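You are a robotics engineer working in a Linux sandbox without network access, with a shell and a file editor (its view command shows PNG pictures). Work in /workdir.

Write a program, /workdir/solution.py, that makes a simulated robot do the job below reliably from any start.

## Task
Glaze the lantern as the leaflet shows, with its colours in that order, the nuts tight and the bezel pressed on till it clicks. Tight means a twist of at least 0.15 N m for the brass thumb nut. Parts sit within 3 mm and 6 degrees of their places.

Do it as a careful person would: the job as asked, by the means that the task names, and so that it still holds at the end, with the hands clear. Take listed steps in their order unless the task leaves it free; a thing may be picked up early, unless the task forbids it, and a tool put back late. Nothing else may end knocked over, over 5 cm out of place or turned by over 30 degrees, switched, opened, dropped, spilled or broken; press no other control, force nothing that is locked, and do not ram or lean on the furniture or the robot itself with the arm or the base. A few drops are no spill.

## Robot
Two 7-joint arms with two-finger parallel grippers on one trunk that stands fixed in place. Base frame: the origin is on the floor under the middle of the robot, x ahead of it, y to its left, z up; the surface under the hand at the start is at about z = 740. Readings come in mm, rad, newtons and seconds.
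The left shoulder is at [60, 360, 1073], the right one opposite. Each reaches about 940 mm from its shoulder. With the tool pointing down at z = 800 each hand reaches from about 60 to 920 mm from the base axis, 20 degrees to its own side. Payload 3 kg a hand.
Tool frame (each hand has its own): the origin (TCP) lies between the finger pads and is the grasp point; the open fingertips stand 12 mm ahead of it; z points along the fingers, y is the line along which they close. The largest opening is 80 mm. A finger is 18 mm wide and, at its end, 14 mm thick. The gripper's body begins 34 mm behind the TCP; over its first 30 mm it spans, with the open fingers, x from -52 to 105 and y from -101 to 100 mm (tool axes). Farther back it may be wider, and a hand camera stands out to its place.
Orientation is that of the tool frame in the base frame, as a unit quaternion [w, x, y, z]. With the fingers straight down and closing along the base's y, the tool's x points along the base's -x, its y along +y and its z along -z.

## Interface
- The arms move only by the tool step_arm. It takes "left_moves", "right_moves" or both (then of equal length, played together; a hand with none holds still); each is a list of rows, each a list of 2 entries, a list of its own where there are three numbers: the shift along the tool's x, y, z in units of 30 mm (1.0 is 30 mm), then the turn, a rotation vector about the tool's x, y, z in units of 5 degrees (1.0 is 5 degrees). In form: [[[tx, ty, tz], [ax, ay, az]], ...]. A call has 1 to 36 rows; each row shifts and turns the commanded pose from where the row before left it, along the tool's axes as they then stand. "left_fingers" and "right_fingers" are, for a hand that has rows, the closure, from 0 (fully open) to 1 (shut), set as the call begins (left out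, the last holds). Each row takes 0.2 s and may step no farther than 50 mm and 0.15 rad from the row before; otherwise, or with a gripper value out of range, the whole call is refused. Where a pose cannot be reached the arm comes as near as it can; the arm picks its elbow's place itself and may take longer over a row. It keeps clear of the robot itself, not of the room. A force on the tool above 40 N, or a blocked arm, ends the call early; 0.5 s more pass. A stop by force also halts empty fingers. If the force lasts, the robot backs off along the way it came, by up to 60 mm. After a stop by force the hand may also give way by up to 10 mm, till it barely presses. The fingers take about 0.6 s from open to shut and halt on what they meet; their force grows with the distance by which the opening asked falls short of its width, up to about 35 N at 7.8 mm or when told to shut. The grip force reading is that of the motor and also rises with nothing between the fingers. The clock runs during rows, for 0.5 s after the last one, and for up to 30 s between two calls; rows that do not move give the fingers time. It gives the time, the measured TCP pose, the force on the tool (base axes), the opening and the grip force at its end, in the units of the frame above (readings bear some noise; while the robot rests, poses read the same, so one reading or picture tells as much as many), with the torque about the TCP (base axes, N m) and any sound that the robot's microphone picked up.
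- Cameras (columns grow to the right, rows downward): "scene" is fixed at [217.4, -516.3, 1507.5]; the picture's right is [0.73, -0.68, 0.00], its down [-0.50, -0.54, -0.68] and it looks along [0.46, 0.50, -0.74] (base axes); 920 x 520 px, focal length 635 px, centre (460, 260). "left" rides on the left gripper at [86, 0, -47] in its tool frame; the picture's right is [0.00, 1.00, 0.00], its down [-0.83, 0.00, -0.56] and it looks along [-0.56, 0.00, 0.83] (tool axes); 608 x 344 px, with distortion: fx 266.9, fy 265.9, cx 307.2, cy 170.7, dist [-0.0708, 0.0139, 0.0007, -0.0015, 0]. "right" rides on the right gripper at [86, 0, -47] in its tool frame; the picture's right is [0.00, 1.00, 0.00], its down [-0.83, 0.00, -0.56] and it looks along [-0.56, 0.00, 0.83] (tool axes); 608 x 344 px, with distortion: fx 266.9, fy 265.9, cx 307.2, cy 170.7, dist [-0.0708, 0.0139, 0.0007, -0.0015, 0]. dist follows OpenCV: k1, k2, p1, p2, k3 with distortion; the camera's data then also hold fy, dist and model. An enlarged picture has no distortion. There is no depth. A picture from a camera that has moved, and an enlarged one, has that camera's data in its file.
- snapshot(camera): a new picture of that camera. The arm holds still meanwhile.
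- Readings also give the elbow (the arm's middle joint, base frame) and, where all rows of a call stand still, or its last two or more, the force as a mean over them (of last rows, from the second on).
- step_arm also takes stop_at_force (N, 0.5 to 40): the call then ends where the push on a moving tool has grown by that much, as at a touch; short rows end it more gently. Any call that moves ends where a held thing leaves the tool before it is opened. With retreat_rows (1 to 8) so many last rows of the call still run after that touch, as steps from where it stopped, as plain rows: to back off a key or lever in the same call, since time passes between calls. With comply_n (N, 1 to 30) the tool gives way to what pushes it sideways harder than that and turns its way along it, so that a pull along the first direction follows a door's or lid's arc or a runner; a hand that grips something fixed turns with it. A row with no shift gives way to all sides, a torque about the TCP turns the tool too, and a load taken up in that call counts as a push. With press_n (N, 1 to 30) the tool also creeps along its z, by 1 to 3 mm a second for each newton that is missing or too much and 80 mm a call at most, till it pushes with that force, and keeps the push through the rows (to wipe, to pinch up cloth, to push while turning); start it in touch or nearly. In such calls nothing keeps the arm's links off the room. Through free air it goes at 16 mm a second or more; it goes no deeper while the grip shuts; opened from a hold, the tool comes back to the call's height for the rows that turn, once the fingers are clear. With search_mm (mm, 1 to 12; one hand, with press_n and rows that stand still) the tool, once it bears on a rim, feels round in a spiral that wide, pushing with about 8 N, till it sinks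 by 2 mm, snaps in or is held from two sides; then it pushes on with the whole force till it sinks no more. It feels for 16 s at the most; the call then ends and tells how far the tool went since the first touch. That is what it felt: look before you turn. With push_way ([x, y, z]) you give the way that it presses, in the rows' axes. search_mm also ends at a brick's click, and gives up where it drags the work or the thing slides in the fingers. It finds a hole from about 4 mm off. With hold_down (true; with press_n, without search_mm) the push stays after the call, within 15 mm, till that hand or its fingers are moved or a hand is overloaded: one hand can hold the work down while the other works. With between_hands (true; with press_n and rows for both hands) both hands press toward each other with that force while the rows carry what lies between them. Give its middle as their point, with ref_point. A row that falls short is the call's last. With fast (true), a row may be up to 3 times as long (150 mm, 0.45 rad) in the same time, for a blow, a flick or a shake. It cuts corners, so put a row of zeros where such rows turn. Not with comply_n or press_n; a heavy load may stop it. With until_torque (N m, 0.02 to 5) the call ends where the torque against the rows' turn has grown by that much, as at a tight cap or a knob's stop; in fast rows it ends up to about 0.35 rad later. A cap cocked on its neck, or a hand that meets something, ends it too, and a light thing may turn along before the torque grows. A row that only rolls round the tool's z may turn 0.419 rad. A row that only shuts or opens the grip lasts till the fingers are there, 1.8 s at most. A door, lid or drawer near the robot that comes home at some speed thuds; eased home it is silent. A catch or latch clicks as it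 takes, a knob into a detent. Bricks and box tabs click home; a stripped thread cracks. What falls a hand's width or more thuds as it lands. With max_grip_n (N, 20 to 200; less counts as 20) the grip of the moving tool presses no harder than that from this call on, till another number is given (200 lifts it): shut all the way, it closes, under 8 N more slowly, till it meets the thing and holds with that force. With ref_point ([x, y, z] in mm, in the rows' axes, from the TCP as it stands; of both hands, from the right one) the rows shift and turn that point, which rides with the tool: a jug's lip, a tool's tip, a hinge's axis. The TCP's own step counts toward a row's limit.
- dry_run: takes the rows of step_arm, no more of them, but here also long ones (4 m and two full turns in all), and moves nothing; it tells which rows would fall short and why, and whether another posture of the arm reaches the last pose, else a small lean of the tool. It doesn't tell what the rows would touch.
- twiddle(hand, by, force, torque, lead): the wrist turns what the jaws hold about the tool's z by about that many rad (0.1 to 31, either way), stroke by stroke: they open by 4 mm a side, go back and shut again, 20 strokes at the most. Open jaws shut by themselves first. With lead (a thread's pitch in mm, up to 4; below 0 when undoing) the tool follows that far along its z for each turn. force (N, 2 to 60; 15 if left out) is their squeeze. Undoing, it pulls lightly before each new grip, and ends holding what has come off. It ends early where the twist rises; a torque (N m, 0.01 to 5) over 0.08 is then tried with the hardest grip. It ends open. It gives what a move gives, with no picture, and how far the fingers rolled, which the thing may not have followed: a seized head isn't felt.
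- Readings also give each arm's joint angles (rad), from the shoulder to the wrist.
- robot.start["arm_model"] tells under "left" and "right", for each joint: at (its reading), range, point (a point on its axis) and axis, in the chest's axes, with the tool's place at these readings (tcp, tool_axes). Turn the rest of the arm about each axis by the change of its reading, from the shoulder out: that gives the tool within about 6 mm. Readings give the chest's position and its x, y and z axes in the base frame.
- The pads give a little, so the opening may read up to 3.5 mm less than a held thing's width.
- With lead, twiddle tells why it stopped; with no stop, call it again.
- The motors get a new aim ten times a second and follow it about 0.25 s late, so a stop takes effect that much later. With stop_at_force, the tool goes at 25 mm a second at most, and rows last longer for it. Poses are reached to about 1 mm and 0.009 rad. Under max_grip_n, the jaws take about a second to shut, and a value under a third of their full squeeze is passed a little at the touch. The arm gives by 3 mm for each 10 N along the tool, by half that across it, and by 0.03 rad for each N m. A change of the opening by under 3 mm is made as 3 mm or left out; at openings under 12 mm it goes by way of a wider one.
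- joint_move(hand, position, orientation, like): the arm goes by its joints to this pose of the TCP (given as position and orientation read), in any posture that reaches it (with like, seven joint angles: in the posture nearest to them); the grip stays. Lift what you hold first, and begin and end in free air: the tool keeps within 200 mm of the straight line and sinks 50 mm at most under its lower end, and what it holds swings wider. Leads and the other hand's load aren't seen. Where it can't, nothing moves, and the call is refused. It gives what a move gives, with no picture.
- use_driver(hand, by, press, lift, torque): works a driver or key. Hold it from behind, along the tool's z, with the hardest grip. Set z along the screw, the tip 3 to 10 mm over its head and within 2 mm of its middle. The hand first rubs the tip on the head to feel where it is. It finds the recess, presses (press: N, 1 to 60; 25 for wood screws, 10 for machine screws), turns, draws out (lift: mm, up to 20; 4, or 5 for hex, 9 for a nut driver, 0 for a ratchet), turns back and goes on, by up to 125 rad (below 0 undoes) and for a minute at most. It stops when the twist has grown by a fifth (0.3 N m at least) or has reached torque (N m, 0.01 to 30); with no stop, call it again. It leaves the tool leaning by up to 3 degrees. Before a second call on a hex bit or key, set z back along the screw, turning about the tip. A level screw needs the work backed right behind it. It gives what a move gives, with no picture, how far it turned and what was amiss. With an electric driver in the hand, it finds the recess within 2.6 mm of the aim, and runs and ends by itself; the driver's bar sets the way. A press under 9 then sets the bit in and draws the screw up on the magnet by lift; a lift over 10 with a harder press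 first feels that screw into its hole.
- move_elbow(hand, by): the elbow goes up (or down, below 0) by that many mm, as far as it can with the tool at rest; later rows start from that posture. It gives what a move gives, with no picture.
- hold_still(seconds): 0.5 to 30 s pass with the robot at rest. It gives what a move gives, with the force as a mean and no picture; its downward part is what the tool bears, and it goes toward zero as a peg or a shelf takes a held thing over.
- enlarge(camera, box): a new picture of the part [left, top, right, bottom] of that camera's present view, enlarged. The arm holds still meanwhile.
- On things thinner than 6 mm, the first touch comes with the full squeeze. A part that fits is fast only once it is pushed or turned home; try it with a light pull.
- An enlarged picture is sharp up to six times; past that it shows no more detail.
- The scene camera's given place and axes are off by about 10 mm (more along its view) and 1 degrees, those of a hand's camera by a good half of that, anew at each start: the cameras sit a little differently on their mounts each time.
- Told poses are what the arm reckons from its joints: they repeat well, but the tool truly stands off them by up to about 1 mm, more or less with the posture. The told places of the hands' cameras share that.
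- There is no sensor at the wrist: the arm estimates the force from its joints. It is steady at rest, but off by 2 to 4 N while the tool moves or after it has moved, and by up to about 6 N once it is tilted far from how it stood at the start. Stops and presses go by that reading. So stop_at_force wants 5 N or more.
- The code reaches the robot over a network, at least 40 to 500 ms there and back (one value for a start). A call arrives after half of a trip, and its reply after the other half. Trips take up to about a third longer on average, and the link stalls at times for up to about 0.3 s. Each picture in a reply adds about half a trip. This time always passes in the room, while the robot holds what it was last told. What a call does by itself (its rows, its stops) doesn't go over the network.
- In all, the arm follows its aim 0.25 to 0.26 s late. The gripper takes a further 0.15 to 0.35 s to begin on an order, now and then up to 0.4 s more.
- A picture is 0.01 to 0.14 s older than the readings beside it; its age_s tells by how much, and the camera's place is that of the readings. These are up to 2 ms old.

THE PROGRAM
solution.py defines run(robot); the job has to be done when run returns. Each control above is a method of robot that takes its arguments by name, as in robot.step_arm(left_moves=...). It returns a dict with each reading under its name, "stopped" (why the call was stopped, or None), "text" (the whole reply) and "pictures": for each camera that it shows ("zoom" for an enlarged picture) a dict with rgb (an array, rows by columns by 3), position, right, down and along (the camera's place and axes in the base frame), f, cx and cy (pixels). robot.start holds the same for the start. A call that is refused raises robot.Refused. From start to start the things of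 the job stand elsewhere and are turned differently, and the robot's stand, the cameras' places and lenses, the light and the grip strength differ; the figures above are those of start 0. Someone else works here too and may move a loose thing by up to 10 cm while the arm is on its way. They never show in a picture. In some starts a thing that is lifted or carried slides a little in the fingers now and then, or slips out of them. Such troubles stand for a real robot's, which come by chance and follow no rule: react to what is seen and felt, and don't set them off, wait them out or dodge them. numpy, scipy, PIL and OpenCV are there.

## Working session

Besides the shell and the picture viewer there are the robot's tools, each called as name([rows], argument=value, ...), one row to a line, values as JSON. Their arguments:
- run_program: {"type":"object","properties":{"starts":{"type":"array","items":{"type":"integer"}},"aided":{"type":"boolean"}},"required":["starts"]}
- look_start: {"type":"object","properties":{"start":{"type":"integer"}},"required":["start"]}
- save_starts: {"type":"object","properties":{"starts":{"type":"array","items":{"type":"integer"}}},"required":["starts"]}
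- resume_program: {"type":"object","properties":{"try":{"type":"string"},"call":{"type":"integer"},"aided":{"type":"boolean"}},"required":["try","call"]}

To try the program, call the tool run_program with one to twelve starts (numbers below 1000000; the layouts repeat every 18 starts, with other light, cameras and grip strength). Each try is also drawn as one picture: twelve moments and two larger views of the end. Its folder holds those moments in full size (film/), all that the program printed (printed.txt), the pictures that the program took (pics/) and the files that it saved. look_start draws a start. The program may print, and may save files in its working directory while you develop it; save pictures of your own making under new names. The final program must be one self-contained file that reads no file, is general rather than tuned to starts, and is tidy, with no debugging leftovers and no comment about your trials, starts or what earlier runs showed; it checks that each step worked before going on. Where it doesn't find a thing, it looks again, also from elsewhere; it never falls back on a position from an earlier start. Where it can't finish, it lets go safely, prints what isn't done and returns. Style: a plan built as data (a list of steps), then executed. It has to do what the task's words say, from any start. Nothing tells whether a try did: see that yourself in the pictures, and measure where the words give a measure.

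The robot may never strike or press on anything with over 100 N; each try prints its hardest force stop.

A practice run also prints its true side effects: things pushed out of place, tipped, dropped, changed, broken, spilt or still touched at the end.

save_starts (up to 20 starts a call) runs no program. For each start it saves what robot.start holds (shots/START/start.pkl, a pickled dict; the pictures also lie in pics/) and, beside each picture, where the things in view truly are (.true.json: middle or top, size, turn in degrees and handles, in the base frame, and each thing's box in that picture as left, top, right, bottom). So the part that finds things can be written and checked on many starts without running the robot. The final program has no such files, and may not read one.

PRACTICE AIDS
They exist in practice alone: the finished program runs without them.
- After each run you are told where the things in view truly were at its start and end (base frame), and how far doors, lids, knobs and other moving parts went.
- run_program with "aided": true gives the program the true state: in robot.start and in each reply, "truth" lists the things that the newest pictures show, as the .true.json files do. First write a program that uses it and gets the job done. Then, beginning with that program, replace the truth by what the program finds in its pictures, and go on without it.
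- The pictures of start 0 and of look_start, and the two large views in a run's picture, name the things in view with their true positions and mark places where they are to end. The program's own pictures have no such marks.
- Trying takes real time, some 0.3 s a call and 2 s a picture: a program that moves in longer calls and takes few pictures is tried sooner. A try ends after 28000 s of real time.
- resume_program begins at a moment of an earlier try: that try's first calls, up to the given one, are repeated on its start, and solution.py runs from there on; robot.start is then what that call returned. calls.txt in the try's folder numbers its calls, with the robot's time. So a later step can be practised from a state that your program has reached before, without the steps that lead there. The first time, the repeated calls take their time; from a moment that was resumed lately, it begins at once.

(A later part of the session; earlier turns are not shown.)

```bash
cd /workdir; for s in 288 290 293 296 299 301 302 304; do echo == $s; grep -v "^ *[0-9]*    \(\.\|sup\|elbow\|dry\)" runs/028_start$s/log.txt | grep "LIE\|RESCUE\|DROP\|turn\|LOST\|FAIL\|END" | grep -v "dropped on purpose" | cut -c1-135 | sed 's/\[0\.[0-9 .]*\] true/ true/' | head -22; done
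```

```text
== 288
 333  LIE orange pane True slant 14 at [-164.6 213.4 41.2]  true-est [0.2 -1.3 -0.5] tilt 14
 466  LIE orange pane True slant 14 at [-164.4 213.8 41.0]  true-est [-0.0 -1.8 -0.4] tilt 14
 594  LIE orange pane True slant 15 at [-164.4 215.1 41.3]  true-est [0.1 -1.0 -0.7] tilt 15
 727  LIE orange pane True slant 15 at [-164.5 216.9 41.4]  true-est [0.3 -0.7 0.3] tilt 15
 858  LIE orange pane True slant 16 at [-164.8 218.3 41.6]  true-est [0.4 -1.2 -0.1] tilt 16
 992  LIE orange pane True slant 16 at [-164.3 218.0 41.4]  true-est [0.2 -1.2 0.2] tilt 16
1044  LIE orange pane True slant 90 at [-131.0 272.2 15.2]  true-est [0.8 -1.4 -0.6] tilt 90
1052 END wall 3164
== 290
 308  DROP green pane 4
 336  LIE green pane True slant 75 at [-102.2 295.1 12.1]  true-est [1.4 -1.7 -0.1] tilt 105
 336  RESCUE 66s bite 55 lift 0.0 pick y-103 t10 -> y180 t-5
 336 == 6 turn green pane left cost 165 w60 tilt 90 -> 90 hand y-103 t10 -> y180 t-5 to [64 292] call 174
 413  LIE green pane True slant 90 at [27.0 292.8 1.1]  true-est [1.2 -1.4 -0.2] tilt 90
 422  RESCUE 15s bite 9 lift 6.4 pick y180 t-45 -> y60 t45
 473  DROP blue pane 2
 497  LIE blue pane True slant 0 at [-162.0 127.2 48.7]  true-est [0.3 0.5 0.3]
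 606  DROP frieze 3
 635  LIE frieze True slant 0 at [-91.5 -186.4 24.8]  true-est [-0.4 1.1 0.2]
 700  DROP frieze 2
 734  LIE frieze True slant 93 at [-130.2 -293.0 1.5]  true-est [-0.4 0.4 -0.6] tilt 93
 734  RESCUE 105s bite 36 lift 6.5 pick y78 t0 -> y30 t0
 734 == 13 turn frieze right cost 101 w30 tilt 90 -> 90 hand y78 t0 -> y30 t0 to [-18 -134] call 390
 807  LIE frieze True slant 93 at [-6.6 -150.8 1.9]  true-est [0.1 0.9 -1.0] tilt 93
 807  RESCUE 16s bite 10 lift 5.5 pick y-60 t-18 -> y0 t75
 850  LIE frieze True slant 93 at [-5.1 -153.5 1.7]  true-est [-0.4 0.6 -0.8] tilt 93
 850  RESCUE 10s bite 8 lift 5.6 pick y-61 t-18 -> y0 t75
 928 END wall 2513
== 293
 219  DROP green pane 1
 248  LIE green pane True slant 90 at [-130.6 278.7 15.0]  true-est [1.8 -1.7 -0.5] tilt 90
 248  RESCUE 76s bite 55 lift 0.0 pick y6 t38 -> y-90 t10
 248 == 3 turn green pane left cost 168 w70 tilt 90 -> 90 hand y6 t38 -> y-90 t10 to [64 290] call 119
 326  LIE green pane True slant 90 at [28.0 288.7 1.4]  true-est [1.1 -1.7 -0.8] tilt 90
 336  RESCUE 18s bite 13 lift 5.9 pick y-180 t-25 -> y60 t65
 395  DROP blue pane 2
 425  LIE blue pane True slant 85 at [-72.9 211.1 18.7]  true-est [1.6 -1.2 -0.5] tilt 86
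 438  RESCUE 20s bite 37 lift 0.0 pick y168 t10 -> y120 t-75
 612  DROP frieze 2
 644  LIE frieze True slant 110 at [-121.2 -125.1 6.6]  true-est [0.1 0.8 -1.2] tilt 110
 644  RESCUE 88s bite 49 lift 4.4 pick y-0 t30 -> y-0 t10
 644 == 9 turn frieze right cost 107 w60 tilt 90 -> 90 hand y-0 t30 -> y-0 t10 to [-32 291] call 313
 724  LIE frieze True slant 93 at [-51.1 292.5 3.3]  true-est [0.8 -1.9 -1.4] tilt 93
 734  RESCUE 16s bite 12 lift 4.9 pick y-180 t-48 -> y60 t45
 792  DROP frieze 4
 828  LIE frieze True slant 88 at [-29.4 -159.6 3.9]  true-est [-0.5 0.2 -0.2] tilt 89
 828  RESCUE 92s bite 15 lift 5.5 pick y74 t24 -> y-30 t25
 828 == 10 turn frieze right cost 137 w30 tilt 90 -> 90 hand y74 t24 -> y-30 t25 to [-1 305] call 398
 911  LIE frieze True slant 93 at [-11.5 288.9 2.8]  true-est [1.7 -1.5 -1.3] tilt 93
 911  RESCUE 78s bite 54 lift 4.9 pick y-121 t-3 -> y-120 t0
 911 == 10 turn frieze left cost 97 w60 tilt 90 -> 90 hand y-121 t-3 -> y-120 t0 to [-1 235] call 425
== 296
 193  DROP orange pane 4
 225  LIE orange pane True slant 85 at [-116.2 302.4 10.3]  true-est [-1.2 0.0 0.5] tilt 94
 225  RESCUE 48s None
 356  DROP blue pane 4
 382  LIE blue pane True slant 26 at [-76.3 52.4 31.8]  true-est [0.8 -0.0 0.8] tilt 26
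 453  RESCUE 84s bite 39 lift 4.3 pick y-21 t0 -> y180 t-5
 453 == 5 turn orange pane left cost 165 w60 tilt 90 -> 90 hand y-21 t0 -> y180 t-5 to [68 290] call 174
 505  LIE orange pane True slant 90 at [37.4 291.4 1.5]  true-est [-1.2 -0.1 0.0] tilt 90
 516  RESCUE 19s bite 13 lift 5.7 pick y2 t25 -> y180 t-65
 605  RESCUE 24s bite 30 lift 0.0 pick y154 t-19 -> y120 t-45
 644 END wall 1603
== 299
 194  DROP green pane 4
 225  LIE green pane True slant 74 at [-128.3 132.3 11.1]  true-est [1.9 0.3 -0.2] tilt 75
 225  RESCUE 36s None
 352  RESCUE 46s None
 427  RESCUE 23s bite 20 lift 0.0 pick y97 t-19 -> y61 t55
 442  DROP green pane 2
 477  LIE green pane True slant 75 at [-125.2 132.5 11.2]  true-est [0.9 1.2 0.0] tilt 75
 492  RESCUE 27s bite 20 lift 0.0 pick y96 t-20 -> y61 t55
 645  DROP frieze 1
 677  LIE frieze True slant 1 at [-161.4 -304.6 25.4]  true-est [-0.9 -1.4 0.6]
 720  DROP frieze 1
 754  LIE frieze True slant 0 at [-160.0 -301.3 26.0]  true-est [-0.5 -0.8 0.6]
 794 END wall 2165
== 301
 343  DROP orange pane 1
 378  LIE orange pane True slant 65 at [-179.9 237.2 -4.4]  true-est [1.9 -0.1 0.1] tilt 115
 389  RESCUE 17s bite 57 lift 0.0 pick y179 t-5 -> y-180 t-70
 446  DROP green pane 2
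 480  LIE green pane True slant 0 at [-108.6 194.3 33.8]  true-est [1.4 0.7 1.2] tilt 180
 590  DROP frieze 3
 629  LIE frieze True slant 0 at [-108.4 -159.1 17.7]  true-est [-0.1 -1.1 -0.2]
 755  DROP frieze 4
 789  LIE frieze True slant 116 at [-83.1 -215.8 7.1]  true-est [0.5 -0.9 -0.4] tilt 116
 789  RESCUE 40s None
 824 END wall 2115
== 302
 292  DROP orange pane 4
 322  LIE orange pane True slant 90 at [-34.3 140.5 1.5]  true-est [1.2 -1.7 -0.4] tilt 90
 322  RESCUE 61s bite 54 lift 4.6 pick y-111 t0 -> y-150 t0
 322 == 5 turn orange pane left cost 156 w70 tilt 90 -> 90 hand y-111 t0 -> y-150 t0 to [7 261] call 168
 399  LIE orange pane True slant 90 at [-11.1 292.3 1.7]  true-est [1.0 -1.5 -0.6] tilt 90
 399  RESCUE 8s bite 21 lift 4.2 pick y-60 t30 -> y180 t-60
 477  DROP blue pane 3
 505  LIE blue pane True slant 90 at [-56.3 224.4 13.8]  true-est [0.9 -1.4 0.5] tilt 90
 505  RESCUE 69s bite 57 lift 0.0 pick y-33 t5 -> y-150 t-20
 505 == 7 turn blue pane left cost 152 w70 tilt 90 -> 90 hand y-33 t5 -> y-150 t-20 to [-27 319] call 251
 583  LIE blue pane True slant 90 at [-10.4 290.3 1.4]  true-est [1.0 -1.3 -0.2] tilt 90
 583  RESCUE 10s bite 24 lift 5.1 pick y-59 t-10 -> y-60 t80
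 742  DROP frieze 2
 772  LIE frieze True slant 0 at [-96.3 -271.0 26.4]  true-est [0.4 0.8 0.5]
 814  DROP frieze 2
 846  LIE frieze True slant 116 at [-73.2 -214.3 7.5]  true-est [-0.5 0.5 -1.0] tilt 105
 846  RESCUE 74s bite 54 lift 4.8 pick y-0 t-26 -> y-60 t0
 846 == 13 turn frieze right cost 107 w60 tilt 90 -> 90 hand y-0 t-26 -> y-60 t0 to [-19 -135] call 426
 919  LIE frieze True slant 93 at [-9.9 -149.6 2.9]  true-est [0.4 0.1 0.3] tilt 93
 919  RESCUE 7s bite 8 lift 5.6 pick y-60 t-18 -> y-0 t75
 956  LIE frieze True slant 93 at [-7.5 -148.0 3.1]  true-est [0.1 0.5 0.1] tilt 93
 956  RESCUE 7s bite 11 lift 5.2 pick y-60 t-18 -> y-0 t75
== 304
 329  DROP orange pane 4
 353  LIE orange pane True slant 22 at [-123.4 180.6 33.1]  true-est [0.3 0.4 -1.1] tilt 22
 440  DROP blue pane 2
 470  LIE blue pane True slant 90 at [-130.6 275.8 14.7]  true-est [0.4 -0.8 -0.6] tilt 90
 484  RESCUE 23s bite 37 lift 0.0 pick y80 t-10 -> y-60 t80
 535 END wall 1329
```

```bash
cd /workdir; n=$(grep -n "DROP" runs/028_start288/log.txt | head -1 | cut -d: -f1); grep -v "   sup\|elbow" runs/028_start288/log.txt | awk '$1>=85 && $1<=336' | sed -e "s# j \[[^]]*\]##" | cut -c1-165 | head -120
```

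```text
 106    .m l 14 ok [748.5 202.7 903.3] y-60 e [-0.8 0.1 -0.9] 0.1 F [-1 -1 -0] Tz 0.46 Tt 0.40 gap 54.0 
 108    .m l 2 ok [749.6 202.0 857.4] y-60 e [0.1 -1.0 0.8] 0.2 F [-2 -0 1] Tz 0.20 Tt 0.10 gap 54.0 
 110    .F l 5 ok [749.9 203.9 832.8] y-60 e [0.4 0.9 -1.8] 0.2 F [-1 -1 1] Tz 0.26 Tt 0.19 gap 54.0 
 112    .g l 1 ok [749.8 203.4 833.2] y-60 e [0.3 0.4 -1.4] 0.2 F [-2 0 -0] Tz 0.26 Tt 0.20 gap 34.8 
 113    .m l 3 ok [749.3 203.4 853.3] y-60 e [-0.2 0.4 -1.3] 0.2 F [-2 0 -2] Tz 0.08 Tt 0.02 gap 34.8 
 113  pick d [0.2 0.5 0.4 0.0 -0.0 -0.0] true-est [-0.4 -1.5 -1.4]
 117    .m l 16 ok [768.1 -97.9 868.3] y-60 e [-0.6 0.1 -0.4] 0.1 F [-1 0 -1] Tz 0.31 Tt 0.29 gap 34.8 
 119    .m r 6 ok [633.3 -337.2 1046.5] y60 e [0.7 -0.5 -0.3] 0.6 F [-2 -2 0] Tz -0.05 Tt -0.01 gap 0.0 
 119  hover v20 sup 0.68 d [-0.6 -0.1 0.2 -0.5 -0.0 -0.0] base d [0.5 1.2 0.3 -0.3] at [770.3 -98.5 760.1 -0.4] true-est [-0.1 -1.1 -0.7] tilt 1
 121    .m l 1 ok [768.9 -97.0 859.2] y-60 e [-0.2 0.6 0.5] 0.1 F [-1 -1 0] Tz 0.26 Tt 0.20 gap 34.8 
 124    .F l 7 ok [769.1 -97.5 848.4] y-61 e [-0.0 0.1 0.1] 0.3 F [-1 -1 -0] Tz 0.19 Tt 0.11 gap 34.8 
 125    .g l 1 ok [769.1 -97.5 848.5] y-61 e [-0.0 0.1 0.2] 0.3 F [-1 -1 0] Tz 0.21 Tt 0.12 gap 44.0 
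 127    .m l 5 ok [768.7 -97.4 921.7] y-60 e [-0.4 0.2 -0.6] 0.2 F [-1 -0 -1] Tz 0.30 Tt 0.23 gap 44.0 
 127  check v22 sup 0.55 d [-0.1 0.3 1.7 -0.0 -0.0 -0.0] base d [0.1 0.1 0.7 0.1] at [770.4 -98.4 760.9 -0.2] true-est [-0.6 -1.7 -1.9]
 127 == 1 chimney -0 left cost 7 w51 tilt 25 drop 0.0 stroke 0 from [72 279] call 53 wall 363
 131    .m l 9 ok [841.5 181.8 919.3] y-60 e [0.3 0.1 0.2] 0.2 F [-2 0 0] Tz 0.25 Tt 0.14 gap 68.8 
 133    .m l 2 ok [842.2 182.3 871.5] y-60 e [0.6 -0.7 0.0] 0.2 F [-2 1 -0] Tz 0.19 Tt 0.11 gap 68.8 
 134    .F l 5 ok [841.8 183.9 850.0] y-60 e [0.2 0.9 0.5] 0.4 F [-2 0 1] Tz 0.23 Tt 0.12 gap 68.8 
 136    .g l 1 ok [841.7 183.7 850.2] y-60 e [0.1 0.7 0.7] 0.4 F [-1 -0 1] Tz 0.17 Tt 0.09 gap 50.4 
 138    .m l 3 ok [841.4 183.4 870.1] y-60 e [-0.2 0.4 0.6] 0.4 F [-1 0 -3] Tz 0.25 Tt 0.21 gap 50.4 
 138  pick d [0.4 1.3 0.4 0.0 0.0 0.0] true-est [-0.3 -1.7 -1.9]
 141    .m l 13 ok [768.8 -96.2 967.9] y-61 e [-0.7 0.4 -0.6] 0.2 F [-2 0 -2] Tz 0.36 Tt 0.29 gap 50.4 
 141  hover v25 sup 0.41 d [-0.6 -0.4 -0.1 -0.5 0.9 -0.1] base d [-0.3 0.3 -0.3 0.1] at [770.2 -98.1 760.6 -0.1] true-est [-0.0 -1.9 -0.5] tilt 1
 143    .m l 1 ok [768.3 -95.6 958.8] y-60 e [-0.1 0.2 0.5] 0.4 F [-2 1 0] Tz 0.25 Tt 0.16 gap 50.4 
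 149    .F l 24 ok [769.5 -95.9 864.0] y-60 e [1.1 -0.1 2.7] 0.1 F [-1 1 4] Tz 0.13 Tt 0.07 gap 50.4 
 150    .g l 1 ok [769.6 -95.9 862.2] y-60 e [1.2 -0.1 0.9] 0.1 F [-1 -1 2] Tz 0.16 Tt 0.09 gap 59.2 
 152    .m l 5 ok [769.7 -95.7 935.3] y-60 e [1.3 0.1 0.0] 0.2 F [-1 0 -1] Tz 0.26 Tt 0.21 gap 59.2 
 152  check v27 sup 0.56 d [-0.1 0.9 1.2 -0.0 0.0 -0.0] base d [0.1 0.1 0.1 0.0] at [770.2 -98.0 760.7 -0.1] true-est [0.1 -2.4 -2.1]
 152 == 2 orange pane 180 left cost 13 w3 tilt 10 drop 3.8 stroke 0 from [-100 304] call 68 wall 418
 158    .m l 11 ok [670.8 201.6 894.5] y-90 e [0.6 0.9 1.3] 0.2 F [0 -0 0] Tz 0.19 Tt 0.21 gap 21.2 
 159    .m l 2 ok [670.9 199.9 845.5] y-90 e [0.7 -0.1 0.2] 0.2 F [-1 2 1] Tz 0.19 Tt 0.16 gap 21.2 
 161    .F l 5 ok [670.0 199.9 822.3] y-90 e [-0.2 -0.1 -1.0] 0.1 F [-1 1 1] Tz 0.18 Tt 0.15 gap 21.2 
 162    .g l 1 ok [670.0 199.8 822.5] y-90 e [-0.2 -0.2 -0.8] 0.1 F [-1 1 1] Tz 0.19 Tt 0.16 gap 2.4 
 164    .m l 3 ok [669.9 200.1 842.9] y-90 e [-0.3 0.1 -0.4] 0.2 F [-2 1 -1] Tz 0.10 Tt 0.07 gap 1.6 
 164  pick d [0.0 -0.7 0.1 0.0 0.0 -0.2] true-est [-0.2 -0.5 0.1]
 167    .m l 14 NO [709.0 -104.5 953.4] y-90 e [-0.6 -0.9 0.0] 0.3 F [-0 1 1] Tz 0.18 Tt 0.14 gap 0.0 row 14 (left hand): the held thing left the tool; the commanded
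 168    .g l 1 ok [709.2 -104.2 953.3] y-90 e [0.2 0.3 -0.1] 0.2 F [-0 1 0] Tz 0.17 Tt 0.13 gap 11.2 
 170    .m l 5 ok [708.4 -104.4 1027.3] y-90 e [-0.6 0.1 -0.1] 0.2 F [-1 -1 -0] Tz 0.23 Tt 0.21 gap 11.2 
 170  LOOK 
 173    .m r 13 ok [599.4 -560.0 1029.8] y0 e [-0.6 0.0 -0.1] 0.2 F [0 0 -1] Tz 0.06 Tt 0.06 gap 0.0 
 178    .m l 17 ok [576.2 159.0 1013.5] y26 e [-0.1 -0.1 -0.0] 0.3 F [0 0 0] Tz 0.09 Tt 0.09 gap 0.0 
 180    .m l 8 ok [574.3 247.9 1014.2] y-24 e [0.0 0.2 0.7] 0.2 F [0 0 1] Tz 0.27 Tt 0.27 gap 0.0 
 183    .m l 8 ok [640.2 306.4 1013.4] y-74 e [-0.6 0.3 -0.1] 0.2 F [-1 2 -0] Tz 0.03 Tt 0.03 gap 0.0 
 183  sweep [29, 30, 31] 0 []
 189    .m l 13 ok [620.3 65.2 1013.6] y19 e [-0.4 -0.9 0.1] 0.5 F [1 3 1] Tz 0.24 Tt 0.24 gap 0.0 
 191    .m l 8 ok [630.4 154.4 1014.0] y-32 e [0.5 0.1 0.5] 0.4 F [-2 -0 -1] Tz 0.28 Tt 0.28 gap 0.0 
 194    .m l 8 ok [703.1 204.5 1013.3] y-82 e [-0.3 0.7 -0.2] 0.4 F [-0 2 0] Tz 0.25 Tt 0.25 gap 0.0 
 194  sweep [32, 33, 34] 0 []
 200    .m l 12 ok [599.3 560.2 1029.2] y0 e [-0.7 0.2 -0.7] 0.2 F [0 1 1] Tz 0.11 Tt 0.11 gap 0.0 
 202    .m r 10 ok [633.6 -239.0 1012.9] y-35 e [0.2 0.2 -0.6] 0.3 F [0 -1 -2] Tz 0.04 Tt 0.04 gap 0.0 
 205    .m r 8 ok [618.0 -327.1 1013.3] y15 e [0.1 -0.1 -0.2] 0.4 F [0 -0 -0] Tz 0.05 Tt 0.05 gap 0.0 
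 208    .m r 8 ok [675.5 -395.7 1013.3] y65 e [0.2 -0.4 -0.2] 0.2 F [-0 -1 -1] Tz 0.13 Tt 0.13 gap 0.0 
 208  sweep [35, 36, 37] 0 []
 208 == 2 orange pane 180 right cost 9 w3 tilt 5 drop 3.6 stroke 0 from [-165 214] call 97 wall 517
 215    .m r 17 ok [606.2 116.9 891.7] y90 e [1.3 0.7 -1.6] 0.2 F [-1 -1 0] Tz 0.04 Tt 0.04 gap 20.8 
 216    .m r 2 ok [604.6 115.1 845.5] y90 e [0.2 -0.4 0.2] 0.2 F [0 -1 0] Tz 0.10 Tt 0.10 gap 20.8 
 218    .F r 5 ok [604.5 114.7 823.1] y90 e [0.1 -0.8 -0.2] 0.1 F [0 -1 -0] Tz 0.14 Tt 0.14 gap 20.8 
 219    .g r 1 ok [604.6 114.7 823.0] y90 e [0.2 -0.8 -0.3] 0.1 F [0 -1 -0] Tz 0.13 Tt 0.13 gap 2.4 
 220    .m r 3 ok [604.6 114.8 843.7] y90 e [0.2 -0.7 0.4] 0.1 F [-1 -1 -1] Tz -0.03 Tt -0.02 gap 2.4 
 220  pick d [-0.5 -0.7 -0.0 0.0 -0.0 -0.3] true-est [0.6 -0.8 0.0]
 224    .m r 12 ok [709.2 -99.4 952.6] y90 e [-0.4 -0.4 -1.2] 0.2 F [-0 -1 -0] Tz 0.15 Tt 0.15 gap 2.4 
 227    .m l 15 ok [560.1 76.9 1046.9] y-40 e [-0.2 -0.0 -1.2] 0.4 F [-1 -0 1] Tz 0.18 Tt 0.21 gap 0.0 
 227  hover v40 sup 0.71 d [-0.4 -1.5 1.0 -0.0 -0.1 -0.1] base d [-0.9 -3.1 -0.5 -0.2] at [769.3 -101.1 760.3 -0.4] true-est [0.2 0.9 -0.6]
 230    .m r 1 ok [709.7 -100.0 942.4] y90 e [0.5 0.3 0.1] 0.1 F [-2 -1 -1] Tz 0.13 Tt 0.15 gap 2.4 
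 233    .F r 24 NO [709.9 -100.2 907.1] y90 e [0.7 0.1 60.8] 0.1 F [-1 -2 0] Tz 0.25 Tt 0.26 gap 2.4 row 13 (right hand): the force on the tool changed by as much as
 235    .m r 6 ok [709.5 -100.1 951.9] y90 e [-0.4 0.1 -0.4] 0.1 F [0 -1 -2] Tz -0.02 Tt -0.02 gap 2.4 
 236    .m r 1 ok [709.5 -100.2 951.6] y90 e [0.3 0.1 -0.7] 0.1 F [0 -1 -2] Tz 0.00 Tt 0.01 gap 2.4 
 237    .m l 2 ok [559.5 74.2 1046.8] y-40 e [0.1 0.3 -0.8] 0.4 F [-1 -1 0] Tz 0.28 Tt 0.22 gap 0.0 
 237  hover v42 sup 0.61 d [0.0 -0.8 -0.3 -0.1 -0.1 0.0] base d [-0.2 -0.2 -0.0 0.1] at [769.1 -101.3 760.2 -0.2] true-est [0.0 1.4 -0.3]
 239    .m r 1 ok [708.4 -100.1 943.0] y90 e [-0.7 -0.2 0.5] 0.5 F [0 -1 -2] Tz 0.08 Tt 0.07 gap 2.4 
 243    .F r 24 NO [709.3 -99.6 907.0] y90 e [0.2 0.3 60.7] 0.2 F [-1 -2 1] Tz 0.16 Tt 0.16 gap 2.4 row 13 (right hand): the force on the tool changed by as much as 
 245    .m r 6 ok [709.6 -100.3 952.5] y90 e [0.3 -0.7 -0.0] 0.0 F [1 -1 -0] Tz 0.10 Tt 0.10 gap 2.4 
 246    .m r 1 ok [709.2 -99.8 952.6] y90 e [0.1 0.1 0.1] 0.5 F [1 -1 -2] Tz 0.08 Tt 0.08 gap 2.4 
 246  hover v44 sup 0.63 d [0.1 0.1 -0.1 0.0 -0.0 0.0] base d [0.2 0.1 0.0 -0.1] at [769.3 -101.3 760.3 -0.4] true-est [0.3 1.7 -0.2]
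 248    .m r 1 ok [708.7 -101.5 942.8] y90 e [-0.5 -0.4 0.1] 0.4 F [-0 0 -0] Tz 0.16 Tt 0.16 gap 2.4 
 251    .F r 24 NO [709.2 -100.7 906.8] y90 e [0.0 0.4 60.5] 0.2 F [0 -1 1] Tz 0.17 Tt 0.17 gap 2.4 row 13 (right hand): the force on the tool changed by as much as 
 253    .m r 6 ok [709.3 -101.5 953.0] y90 e [0.1 -0.8 0.3] 0.0 F [0 -0 -1] Tz 0.02 Tt 0.02 gap 2.4 
 254    .m r 1 ok [709.3 -99.9 952.6] y90 e [0.1 -0.1 -0.1] 0.3 F [-0 -1 -1] Tz 0.06 Tt 0.06 gap 2.4 
 254  hover v46 sup 0.59 d [-0.0 0.2 -0.4 0.1 0.1 -0.1] base d [0.0 -0.1 0.0 0.1] at [769.3 -101.3 760.3 -0.3] true-est [0.1 1.7 -0.8] tilt 1
 256    .m r 1 ok [708.8 -99.0 942.8] y90 e [-0.3 -0.3 -0.3] 0.2 F [1 -1 0] Tz 0.22 Tt 0.21 gap 2.4 
 260    .F r 24 NO [709.0 -99.6 907.1] y90 e [-0.1 -0.9 65.5] 0.2 F [0 -5 1] Tz 0.11 Tt 0.11 gap 2.4 row 13 (right hand): the force on the tool changed by as much as
 261    .m r 6 ok [708.7 -97.7 952.1] y90 e [-0.3 1.9 -1.0] 0.0 F [0 -1 -0] Tz 0.01 Tt 0.02 gap 2.4 
 262    .m r 1 ok [709.3 -100.0 952.9] y90 e [0.2 -0.0 -0.2] 0.3 F [-1 -1 -0] Tz 0.01 Tt 0.01 gap 2.4 
 262  hover v48 sup 0.65 d [-0.2 -0.3 0.7 -0.2 -0.1 0.0] base d [-0.2 0.2 0.1 -0.0] at [769.2 -101.1 760.4 -0.3] true-est [0.3 1.1 -0.8]
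 265    .m r 1 ok [708.4 -100.6 943.0] y90 e [0.3 -0.9 0.5] 0.2 F [-1 -1 0] Tz 0.04 Tt 0.04 gap 2.4 
 268    .F r 24 NO [708.7 -99.6 907.1] y90 e [0.6 0.1 60.7] 0.2 F [1 -2 1] Tz 0.25 Tt 0.25 gap 2.4 row 13 (right hand): the force on the tool changed by as much as w
 270    .m r 6 ok [707.5 -98.5 951.9] y90 e [-1.2 1.1 -0.6] 0.2 F [-1 -1 -2] Tz 0.02 Tt 0.03 gap 2.4 
 271    .m r 1 ok [710.2 -100.2 953.2] y90 e [1.0 -0.5 0.7] 0.1 F [-1 -0 -2] Tz -0.01 Tt -0.01 gap 2.4 
 271  hover v50 sup 0.63 d [-0.0 -0.2 -0.4 0.0 0.1 0.0] base d [-0.1 -0.1 0.1 -0.1] at [769.0 -101.2 760.4 -0.4] true-est [0.4 1.5 -0.6]
 274    .m r 1 ok [709.2 -99.4 943.0] y89 e [-0.9 0.0 -0.0] 0.5 F [0 -0 -0] Tz 0.03 Tt 0.03 gap 2.4 
 277    .F r 24 NO [709.9 -99.7 907.0] y90 e [-0.2 -0.3 60.7] 0.3 F [-0 -1 1] Tz 0.15 Tt 0.14 gap 2.4 row 13 (right hand): the force on the tool changed by as much a
 279    .m r 6 ok [710.2 -98.8 952.7] y90 e [0.3 0.9 -0.3] 0.5 F [1 -1 -1] Tz 0.07 Tt 0.06 gap 2.4 
 280    .m r 1 ok [709.5 -99.4 952.4] y90 e [0.5 0.0 -0.6] 0.3 F [1 0 -0] Tz 0.07 Tt 0.07 gap 2.4 
 280  hover v52 sup 0.65 d [0.4 -0.0 0.1 -0.1 -0.1 0.1] base d [0.3 0.1 -0.1 0.0] at [769.3 -101.1 760.4 -0.3] true-est [-0.3 1.6 -0.9]
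 282    .m r 1 ok [708.8 -102.0 943.2] y89 e [-0.2 0.0 0.4] 0.3 F [-0 0 -0] Tz 0.09 Tt 0.10 gap 2.4 
 284    .F r 24 NO [709.3 -101.6 938.9] y89 e [0.3 0.4 92.5] 0.5 F [0 -0 0] Tz 0.19 Tt 0.19 gap 2.4 row 7 (right hand): the force on the tool changed by as much as w
 286    .m r 2 ok [708.6 -101.7 952.6] y89 e [-0.7 -0.1 -0.2] 0.0 F [0 -1 -2] Tz 0.06 Tt 0.06 gap 2.4 
 286    .m r 1 ok [708.9 -100.3 952.6] y90 e [-0.1 -0.9 -0.2] 0.5 F [0 -1 -2] Tz 0.07 Tt 0.07 gap 2.4 
 286  hover v54 sup 0.53 d [0.0 0.3 -0.0 0.1 0.0 -0.1] base d [0.0 0.0 -0.1 -0.0] at [769.4 -101.1 760.3 -0.4] true-est [0.5 1.4 -1.1] tilt 1
 289    .m r 1 ok [708.7 -97.9 942.1] y90 e [-0.3 -1.0 -0.6] 0.2 F [-0 -2 -1] Tz 0.07 Tt 0.06 gap 2.4 
 290    .F r 24 NO [710.1 -97.5 939.2] y90 e [1.1 -0.6 98.4] 0.2 F [-1 -4 -0] Tz 0.13 Tt 0.13 gap 2.4 row 6 (right hand): the force on the tool changed by as much as
 292    .m r 2 ok [709.6 -96.0 951.9] y90 e [-0.5 1.5 -0.8] 0.3 F [0 -2 -1] Tz 0.02 Tt 0.02 gap 2.4 
 292    .m r 1 ok [709.1 -99.3 952.9] y90 e [0.1 0.2 0.2] 0.1 F [0 -1 -1] Tz 0.10 Tt 0.08 gap 2.4 
 296    .m l 15 ok [599.1 560.5 1030.0] y0 e [-0.9 0.5 0.1] 0.3 F [0 2 1] Tz 0.08 Tt 0.08 gap 0.0 
 299    .m r 12 ok [605.2 117.0 847.2] y90 e [0.3 0.1 -0.2] 0.2 F [-0 -1 -1] Tz 0.18 Tt 0.19 gap 2.4 
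 301    .F r 9 NO [606.1 116.2 837.0] y90 e [1.2 -0.7 15.6] 0.1 F [0 -1 0] Tz 0.11 Tt 0.11 gap 2.4 row 7 (right hand): the force on the tool changed by as much as wa
 303    .g r 1 ok [606.1 116.3 837.0] y90 e [0.0 0.1 0.0] 0.0 F [0 -1 -0] Tz 0.11 Tt 0.11 gap 10.4 
 305    .m r 5 ok [605.4 116.2 910.1] y90 e [-0.7 0.0 -0.9] 0.0 F [-0 -2 -2] Tz 0.02 Tt 0.02 gap 10.4 
 305  LOOK 
 310    .m r 21 ok [599.2 -559.5 1031.7] y-0 e [-0.8 0.5 1.8] 0.4 F [0 0 -1] Tz 0.15 Tt 0.15 gap 10.4 
 314    .m l 15 ok [503.5 85.6 1012.8] y16 e [-0.6 -0.7 -0.7] 0.3 F [-0 1 0] Tz 0.18 Tt 0.18 gap 0.0 
 316    .m l 8 ok [517.3 174.4 1013.0] y-34 e [-0.1 0.5 -0.5] 0.3 F [-1 1 1] Tz 0.05 Tt 0.05 gap 0.0 
 319    .m l 8 ok [592.6 220.0 1012.7] y-84 e [-0.5 0.0 -0.8] 0.3 F [-1 1 0] Tz 0.14 Tt 0.14 gap 0.0 
 319  sweep [55, 56, 57] 18 [-164 214 41]
 325    .m l 13 ok [648.1 118.3 944.2] y-174 e [-0.0 0.0 -0.3] 0.3 F [-0 3 -1] Tz 0.31 Tt 0.31 gap 0.0 
 329    .m l 15 ok [589.7 153.3 944.3] y-69 e [0.2 0.3 -0.2] 0.2 F [2 2 0] Tz 0.15 Tt 0.15 gap 0.0 
 333    .m l 15 ok [571.8 87.3 945.1] y36 e [0.6 -0.1 0.6] 0.4 F [-1 2 1] Tz 0.13 Tt 0.13 gap 0.0 
 333  sweep [58, 59, 60] 18 [-164 213 42]
 333  LIE orange pane True slant 14 at [-164.6 213.4 41.2] [0.62 0.63 0.63 0.63 0.66] true-est [0.2 -1.3 -0.5] tilt 14
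 333 == 2 orange pane 180 right cost 9 w3 tilt 5 drop 3.6 stroke 0 from [-165 222] call 172 wall 946
```

```bash
cd /workdir; for s in 290 296 304; do echo == $s; grep -v "   sup" runs/028_start$s/log.txt | tail -22 | cut -c1-260; done
```

```text
== 290
 903  hover v148 sup 0.59 d [0.1 -0.1 0.0 0.1 -0.3 -0.2] base d [-0.2 0.2 -0.2 0.0] at [769.6 -151.9 760.1 -0.3] true-est [-2.0 1.8 -2.7] tilt 2
 905    .m r 2 NO [696.7 -144.7 934.1] y-2 e [4.0 8.2 30.2] 6.2 F [-2 1 -1] Tz -0.19 Tt 0.37 gap 58.6 j [1.7 1.7 -1.4] 
 907    .F r 22 NO [696.9 -144.9 931.5] y-2 e [4.2 8.0 40.2] 6.2 F [-2 1 -2] Tz -0.15 Tt 0.35 gap 58.6 j [1.7 1.7 -1.4] 
 908    .m r 3 NO [696.7 -144.9 934.3] y-2 e [4.0 8.0 20.4] 6.2 F [-2 0 -2] Tz -0.23 Tt 0.27 gap 58.6 j [1.7 1.7 -1.4] 
 908    .m r 2 NO [696.7 -145.0 934.2] y-2 e [4.0 5.3 20.3] 6.2 F [-2 1 -2] Tz -0.22 Tt 0.27 gap 58.6 j [1.7 1.7 -1.4] 
 908  hover v150 sup 0.65 d [0.1 0.2 0.1 0.1 -0.0 -0.1] base d [0.2 -0.0 0.1 0.0] at [769.8 -151.9 760.2 -0.2] true-est [-2.1 2.0 -2.9] tilt 2
 910    .m r 2 NO [696.9 -145.0 933.0] y-2 e [4.1 2.9 29.1] 6.2 F [-2 1 -2] Tz -0.18 Tt 0.30 gap 58.6 j [1.7 1.7 -1.4] 
 912    .F r 21 NO [695.9 -144.3 930.5] y-2 e [3.1 3.6 40.7] 6.3 F [-2 2 -2] Tz -0.32 Tt 0.27 gap 58.6 j [1.7 1.7 -1.4] 
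 912    .m r 4 NO [696.5 -144.1 937.1] y-2 e [3.7 3.8 23.2] 6.2 F [-3 1 -0] Tz -0.28 Tt 0.27 gap 58.6 j [1.7 1.7 -1.4] 
 913    .m r 2 NO [696.8 -144.1 935.2] y-2 e [4.0 6.4 21.3] 6.1 F [-3 0 -0] Tz -0.27 Tt 0.26 gap 58.6 j [1.7 1.7 -1.4] 
 917    .m l 16 ok [600.0 559.8 1030.6] y-0 e [0.0 -0.2 0.1] 0.3 F [-0 -3 0] Tz -0.02 Tt -0.02 gap 0.0 j [0.4 0.2 -0.8] 
 918    elbow l [0.4 0.2 -0.8 2.0 0.1 1.0 -0.5] [0.4 0.2 -0.8 2.0 0.1 1.0 -0.5] [0.0 0.0 0.3]
 921    .m r 27 NO [720.9 -202.9 999.7] y-22 e [-48.3 107.2 195.9] 68.2 F [-1 0 -2] Tz -0.31 Tt -0.17 gap 58.6 j [0.9 0.8 -0.7] 
 922    elbow r [0.9 0.8 -0.7 1.4 2.9 -0.6 -2.1] [0.9 0.8 -0.7 1.4 2.9 -0.6 -2.1] [0.2 -0.5 -0.6]
 922    .m r 18 NO [721.4 -204.8 998.0] y-22 e [-47.8 105.3 194.2] 67.7 F [-0 1 -2] Tz -0.37 Tt -0.11 gap 58.6 j [0.9 0.8 -0.7] 
 923    elbow r [0.9 0.8 -0.7 1.4 2.9 -0.6 -2.1] [0.9 0.8 -0.7 1.4 2.9 -0.6 -2.1] [-0.1 0.3 0.0]
 924    HEARD ['heard: thud']
 924    .g r 1 ok [721.3 -204.6 998.0] y-22 e [0.0 -0.1 -0.0] 0.0 F [-0 1 -2] Tz -0.37 Tt -0.13 gap 68.6 j [0.9 0.8 -0.7] 
 925    .m r 5 NO [719.4 -205.3 1012.7] y-22 e [-1.9 -0.8 -59.3] 0.8 F [-0 1 -1] Tz -0.26 Tt -0.04 gap 68.6 j [0.9 0.7 -0.7] 
 927    .m r 12 NO [678.2 -325.3 995.9] y-14 e [78.2 234.7 -34.6] 35.0 F [-1 1 -1] Tz -0.30 Tt -0.17 gap 68.6 j [0.2 0.5 -0.1] 
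 928    .m r 8 NO [672.9 -337.3 995.6] y-13 e [72.9 222.7 -34.9] 34.0 F [-1 0 -1] Tz -0.23 Tt -0.14 gap 68.6 j [0.2 0.4 -0.1] 
 928 END wall 2513
== 296
 605    elbow l [0.5 0.2 -0.9 2.0 0.2 1.0 -0.5] [0.5 0.2 -0.9 2.0 0.2 1.0 -0.5] [0.2 -0.4 0.1]
 605    dry r True 
 605  RESCUE 24s bite 30 lift 0.0 pick y154 t-19 -> y120 t-45
 605 == 7 blue pane 120 right cost 133 w60.0 tilt -45 drop 56.2 stroke 0 from [-90 59] call 240 wall 1500
 607    .m r 6 ok [699.0 -200.5 896.3] y154 e [0.1 0.0 -1.1] 0.2 F [-0 -1 -2] Tz -0.04 Tt -0.06 gap 72.4 j [0.3 0.5 -0.0] 
 609    .m r 2 ok [699.1 -200.7 849.4] y154 e [0.2 0.5 0.2] 0.2 F [0 -2 -2] Tz -0.07 Tt -0.11 gap 72.4 j [0.3 0.6 -0.1] 
 611    .F r 6 ok [698.7 -200.8 824.0] y154 e [-0.2 0.4 -0.2] 0.2 F [-1 -2 1] Tz -0.06 Tt -0.13 gap 72.4 j [0.3 0.6 -0.1] 
 612    .m r 1 ok [698.0 -199.9 824.3] y154 e [-0.7 0.9 0.0] 0.0 F [0 -2 -2] Tz -0.07 Tt -0.12 gap 72.4 j [0.4 0.6 -0.1] 
 614    .g r 1 ok [698.1 -199.9 824.2] y154 e [-0.6 0.9 -0.1] 0.0 F [0 -2 -2] Tz -0.08 Tt -0.13 gap 59.1 j [0.3 0.6 -0.1] 
 615    .m r 3 ok [698.2 -200.1 844.7] y154 e [-0.5 0.7 0.4] 0.0 F [-2 -0 -3] Tz -0.25 Tt -0.23 gap 59.1 j [0.3 0.6 -0.1] 
 615  pick d [0.4 -0.5 -0.0 0.0 0.0 0.0] true-est [0.7 0.6 1.0] tilt 26
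 619    .m r 13 ok [734.2 -189.1 956.0] y120 e [-0.2 -0.1 -0.2] 0.2 F [-2 -3 -2] Tz -0.09 Tt -0.14 gap 59.1 j [0.7 0.6 -0.3] 
 623    .m l 17 NO [630.6 22.8 1043.6] y-57 e [-2.3 34.4 -1.8] 4.1 F [-0 -1 0] Tz 0.11 Tt 0.11 gap 0.0 j [0.9 0.2 -0.4] 
 624    .m l 2 NO [630.7 23.0 1043.5] y-57 e [-2.2 34.6 -1.9] 4.1 F [-0 -1 0] Tz 0.11 Tt 0.12 gap 0.0 j [0.9 0.2 -0.4] 
 628    .m l 16 ok [598.6 559.8 1028.1] y0 e [-1.4 -0.2 -1.6] 0.5 F [1 -1 1] Tz 0.08 Tt 0.08 gap 0.0 j [0.5 0.2 -0.9] 
 629    elbow l [0.5 0.2 -0.9 2.0 0.2 1.0 -0.5] [0.5 0.2 -0.9 2.0 0.2 1.0 -0.5] [0.1 -0.2 -0.4]
 632    .m r 13 ok [697.9 -199.6 848.3] y154 e [-0.2 0.3 -0.9] 0.3 F [1 -2 0] Tz -0.16 Tt -0.15 gap 59.1 j [0.3 0.6 -0.1] 
 635    .F r 9 ok [698.1 -200.0 824.0] y154 e [0.0 -0.1 0.8] 0.3 F [-1 -2 0] Tz -0.06 Tt -0.12 gap 59.1 j [0.4 0.6 -0.1] 
 636    .g r 1 ok [698.0 -199.9 823.4] y154 e [-0.1 0.0 0.2] 0.3 F [0 -2 -1] Tz 0.02 Tt -0.01 gap 68.0 j [0.4 0.6 -0.1] 
 638    .m r 5 ok [697.6 -200.6 897.6] y154 e [-0.5 -0.7 0.4] 0.3 F [0 -1 -3] Tz -0.16 Tt -0.16 gap 68.0 j [0.3 0.5 -0.1] 
 644    .m r 24 ok [601.4 -560.5 1030.1] y-0 e [1.4 -0.5 0.4] 0.5 F [-0 1 -2] Tz -0.14 Tt -0.14 gap 68.0 j [0.1 0.1 -0.4] 
 644 END wall 1603
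== 304
 484 == 7 blue pane 120 right cost 130 w60.0 tilt 80 drop 57.4 stroke 0 from [-137 241] call 232 wall 1213
 485    .m l 2 ok [600.0 560.1 1030.1] y-0 e [0.0 0.1 -0.8] 0.2 F [1 -2 -1] Tz -0.15 Tt -0.15 gap 0.0 j [0.4 0.2 -0.8] 
 486    elbow l [0.4 0.2 -0.8 2.0 0.1 1.0 -0.5] [0.4 0.2 -0.8 2.0 0.1 1.0 -0.5] [0.0 0.0 0.1]
 490    .m r 20 ok [644.3 57.0 854.7] y80 e [0.3 0.5 0.3] 0.2 F [-0 -0 1] Tz 0.01 Tt -0.01 gap 72.1 j [0.5 0.9 0.2] 
 492    .m r 2 ok [642.8 55.6 806.9] y80 e [0.3 0.1 0.1] 0.2 F [1 -3 1] Tz 0.01 Tt 0.02 gap 72.1 j [0.5 0.9 0.2] 
 494    .F r 6 ok [642.9 55.9 782.0] y80 e [0.4 0.4 0.2] 0.2 F [1 -1 0] Tz 0.20 Tt 0.18 gap 72.1 j [0.5 1.0 0.2] 
 494    .m r 1 ok [642.8 55.8 782.8] y80 e [-0.1 -0.1 0.5] 0.0 F [0 -0 2] Tz 0.14 Tt 0.12 gap 72.1 j [0.5 1.0 0.2] 
 496    .g r 1 ok [642.8 55.8 782.8] y80 e [-0.1 -0.1 0.5] 0.0 F [0 -0 2] Tz 0.15 Tt 0.13 gap 59.2 j [0.5 1.0 0.2] 
 497    .m r 3 ok [643.0 55.8 802.4] y80 e [0.1 -0.1 0.1] 0.2 F [-1 -1 1] Tz 0.15 Tt 0.13 gap 59.2 j [0.5 0.9 0.2] 
 497  pick d [0.4 -1.3 -1.3 0.1 0.0 0.0] true-est [1.9 0.3 -1.0] tilt 90
 506    .m r 37 ok [735.5 -192.2 958.2] y-60 e [-0.3 0.3 -0.4] 0.2 F [1 -2 0] Tz 0.00 Tt 0.05 gap 59.2 j [1.4 1.3 -1.2] 
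 507    elbow r [1.4 1.3 -1.2 1.7 -0.4 0.8 1.9] [1.3 1.1 -1.1 1.7 -0.7 0.9 2.1] [0.1 0.2 0.3]
 511    .m l 17 NO [626.1 70.6 1044.0] y-51 e [-5.1 85.4 -4.1] 10.5 F [-1 1 -2] Tz -0.14 Tt -0.24 gap 0.0 j [0.7 0.1 -0.3] 
 512    .m l 4 NO [626.1 71.1 1044.3] y-51 e [-5.1 85.9 -3.8] 10.5 F [-1 1 -2] Tz -0.12 Tt -0.23 gap 0.0 j [0.7 0.1 -0.3] 
 515    .m l 15 ok [601.7 559.5 1031.2] y-0 e [1.7 -0.5 0.3] 0.3 F [2 -1 -1] Tz -0.12 Tt -0.12 gap 0.0 j [0.4 0.2 -0.8] 
 516    elbow l [0.4 0.2 -0.8 2.0 0.1 1.0 -0.5] [0.4 0.2 -0.8 2.0 0.1 1.0 -0.5] [-0.1 -0.1 -0.6]
 525    .m r 37 ok [643.4 55.9 808.4] y80 e [0.6 0.1 0.6] 0.5 F [1 -1 2] Tz 0.13 Tt 0.12 gap 59.2 j [0.5 0.9 0.1] 
 527    .F r 9 ok [642.6 55.9 782.9] y80 e [-0.2 0.1 1.1] 0.2 F [-1 0 3] Tz -0.09 Tt -0.09 gap 59.2 j [0.5 1.0 0.1] 
 529    .g r 1 ok [642.5 56.2 781.8] y80 e [-0.3 0.4 0.0] 0.2 F [-1 -0 1] Tz -0.03 Tt -0.06 gap 68.2 j [0.5 1.0 0.1] 
 530    .m r 5 ok [643.1 56.1 855.4] y80 e [0.3 0.3 -0.4] 0.2 F [0 -1 1] Tz -0.12 Tt -0.12 gap 68.2 j [0.5 0.9 0.2] 
 535    .m r 20 ok [600.7 -559.0 1033.3] y0 e [0.7 1.0 2.4] 0.4 F [1 1 1] Tz 0.02 Tt 0.02 gap 68.2 j [-0.1 0.1 -0.3] 
 535 END wall 1329
```

```bash
cd /workdir; grep -v "elbow" runs/028_start293/log.txt | awk '$1>=734 && $1<=792' | sed -e "s# j \[[^]]*\]##" | cut -c1-175 | grep -v "sup frieze \[.*, .*\] 0\.[0-9]*$" | head -40; grep "check" runs/028_start293/log.txt | cut -c1-170 | tail -8
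```

```text
 734    .m l 16 ok [598.2 559.7 1028.9] y0 e [-1.8 -0.3 -1.9] 0.5 F [-0 2 -1] Tz 0.04 Tt 0.04 gap 0.0 
 734    dry r True 
 734  RESCUE 16s bite 12 lift 4.9 pick y-180 t-48 -> y60 t45
 734 == 9 frieze 60 right cost 89 w60.0 tilt 45 drop 21.0 stroke 0 from [-34 293] call 341 wall 1862
 735    .m l 2 ok [600.3 560.1 1031.7] y-0 e [0.3 0.1 0.9] 0.2 F [-1 3 -1] Tz 0.00 Tt 0.00 gap 0.0 
 742    .m r 32 ok [701.3 92.7 848.9] y-180 e [-3.0 0.9 1.4] 0.3 F [-1 1 -1] Tz -0.07 Tt 0.03 gap 71.8 
 742    sup frieze [102] 0.76
 743    .m r 2 ok [705.8 88.2 798.9] y-180 e [-0.1 -0.7 -0.6] 0.2 F [-0 2 -1] Tz 0.05 Tt 0.12 gap 71.8 
 745    .F r 5 ok [706.2 89.3 774.7] y-180 e [0.3 0.4 0.2] 0.2 F [1 2 1] Tz 0.10 Tt 0.17 gap 71.8 
 746    .m r 1 ok [706.2 89.2 774.7] y-180 e [0.0 -0.1 -0.3] 0.0 F [1 2 1] Tz 0.12 Tt 0.19 gap 71.8 
 748    .g r 1 ok [706.7 89.3 774.8] y-180 e [0.5 0.0 -0.2] 0.1 F [1 2 -1] Tz 0.03 Tt 0.10 gap 58.9 
 749    .m r 3 ok [706.9 89.2 794.6] y-180 e [0.7 -0.1 -0.4] 0.0 F [1 2 -2] Tz -0.21 Tt 0.05 gap 58.9 
 749  pick d [-0.1 -2.9 -1.6 0.0 0.0 0.0] true-est [-0.8 1.1 -1.4] tilt 93
 756    .m r 33 ok [794.0 -158.8 919.6] y60 e [0.4 0.1 0.2] 0.4 F [1 1 -1] Tz 0.06 Tt 0.07 gap 58.9 
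 762    .m l 18 ok [791.4 70.6 1047.4] y-95 e [-1.1 -0.4 -0.9] 0.4 F [-1 3 -1] Tz -0.02 Tt -0.02 gap 0.0 
 762  hover v104 sup 0.41 d [-1.9 -0.6 -0.8 -1.1 2.2 0.1] base d [-0.5 0.4 -0.4 0.0] at [768.8 -200.2 759.6 -0.1] true-est [1.3 1.6 0.3] tilt 1
 764    .m r 1 ok [793.9 -157.7 909.9] y60 e [0.5 0.0 0.6] 0.4 F [1 1 -2] Tz 0.07 Tt 0.10 gap 58.9 
 766    .F r 7 NO [793.5 -158.2 904.6] y60 e [0.1 -0.5 7.0] 0.5 F [0 0 -1] Tz 0.09 Tt 0.04 gap 58.9 row 7 (right hand): the force on the tool changed by as much as was asked; 
 768    .g r 1 ok [793.5 -158.1 904.7] y60 e [0.0 0.1 0.1] 0.7 F [1 0 -1] Tz 0.07 Tt 0.10 gap 67.8 
 769    .m r 5 ok [793.3 -157.1 978.7] y60 e [-0.2 1.1 0.1] 0.7 F [1 0 -1] Tz 0.04 Tt 0.21 gap 67.8 
 769  check v106 sup 0.14 d [0.1 -0.0 -3.0 0.0 0.0 0.0] base d [0.2 0.6 0.0 -0.0] at [769.0 -199.6 759.6 -0.2] true-est [31.8 -52.3 3.5]
 775    .m r 18 ok [764.8 -130.8 991.1] y-24 e [-0.0 0.9 -0.6] 0.4 F [0 -0 -1] Tz -0.12 Tt -0.12 gap 0.0 
 775  check v109 sup 0.25 d [-0.2 0.0 -2.5 0.0 -0.0 0.0] base d [1.4 -0.2 0.7 0.2] at [770.3 -199.8 760.3 0.0] true-est [31.7 -52.6 2.9]
 779    .m r 12 ok [778.0 -178.7 992.7] y56 e [0.4 -0.2 0.4] 0.4 F [0 0 -0] Tz 0.10 Tt 0.10 gap 0.0 
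 780    .m l 2 ok [793.4 72.0 1048.4] y-95 e [-0.2 0.1 -0.2] 0.2 F [-1 1 -1] Tz -0.08 Tt -0.15 gap 0.0 
 780  check v112 sup 0.23 d [-0.4 0.0 -2.7 0.0 -0.0 0.0] base d [-0.6 -0.3 0.0 -0.1] at [769.8 -200.1 760.3 -0.1] true-est [30.6 -52.4 2.4]
 780 == 10 frieze -60 right cost 1 w3 tilt 0 drop 0.0 stroke 0 from [-99 -215] call 369 wall 1994
 784    .m r 11 ok [670.5 -416.1 855.8] y90 e [0.1 -0.9 1.0] 0.3 F [0 -1 -1] Tz 0.05 Tt 0.05 gap 21.0 
 784    sup frieze [113] 0.81
 786    .m r 2 ok [668.8 -416.3 807.8] y90 e [-0.2 0.8 1.1] 0.3 F [0 -0 0] Tz 0.00 Tt 0.00 gap 21.0 
 787    .F r 5 ok [669.3 -417.4 784.1] y90 e [0.3 -0.3 -0.6] 0.4 F [0 0 -0] Tz -0.01 Tt -0.01 gap 21.0 
 788    .g r 1 ok [669.5 -417.5 784.3] y90 e [0.5 -0.4 -0.4] 0.3 F [1 1 0] Tz -0.04 Tt -0.04 gap 2.3 
 790    .m r 3 ok [669.3 -417.6 804.2] y90 e [0.3 -0.5 -0.5] 0.5 F [-1 1 -1] Tz -0.13 Tt -0.13 gap 2.3 
 790  pick d [-1.4 -1.9 -0.1 0.0 0.0 0.4] true-est [1.0 2.1 -1.4]
 791    .m r 4 ok [685.2 -396.5 924.4] y83 e [-0.2 0.3 -0.4] 0.4 F [1 0 -1] Tz 0.05 Tt 0.05 gap 2.3 
 792    HEARD ['heard: thud']
 792    .m r 3 ok [734.2 -335.1 925.0] y60 e [-0.2 -0.0 0.2] 0.3 F [0 0 0] Tz -0.04 Tt -0.04 gap 8.6 
 792  DROP frieze 4
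 601  check v87 sup 0.42 d [0.2 -0.0 -0.0 0.0 0.0 -0.1] base d [-0.0 -0.2 0.1 -0.0] at [769.3 -200.6 760.0 -0.1] true-est [0.9 0.7 0.1]
 769  check v106 sup 0.14 d [0.1 -0.0 -3.0 0.0 0.0 0.0] base d [0.2 0.6 0.0 -0.0] at [769.0 -199.6 759.6 -0.2] true-est [31.8 -52.3 3.5]
 775  check v109 sup 0.25 d [-0.2 0.0 -2.5 0.0 -0.0 0.0] base d [1.4 -0.2 0.7 0.2] at [770.3 -199.8 760.3 0.0] true-est [31.7 -52.6 2.9]
 780  check v112 sup 0.23 d [-0.4 0.0 -2.7 0.0 -0.0 0.0] base d [-0.6 -0.3 0.0 -0.1] at [769.8 -200.1 760.3 -0.1] true-est [30.6 -52.4 2.4]
1056  check v144 sup 0.70 d [-0.5 0.0 0.2 0.0 0.0 0.1] base d [0.1 -1.2 0.2 -0.1] at [769.6 -200.8 760.7 -0.3] true-est [0.2 0.7 -0.7]
1077  check v149 sup 0.31 d [0.2 -0.4 0.1 0.0 0.0 -0.0] base d [0.4 -0.2 -0.2 -0.0] at [769.1 -199.6 760.6 -0.3] true-est [1.6 -0.8 -0.9]
1104  check v154 sup 0.61 d [-0.3 0.3 0.3 -0.0 -0.0 0.1] base d [0.3 -0.3 -0.1 0.0] at [770.4 -199.8 760.5 -0.1] true-est [-0.2 -1.2 -0.9]
1129  check v159 sup 0.39 d [0.0 -0.2 0.3 -0.0 -0.0 -0.1] base d [-0.2 -0.0 0.0 -0.0] at [769.3 -201.0 760.6 -0.1] true-est [1.1 1.0 -0.8]
```

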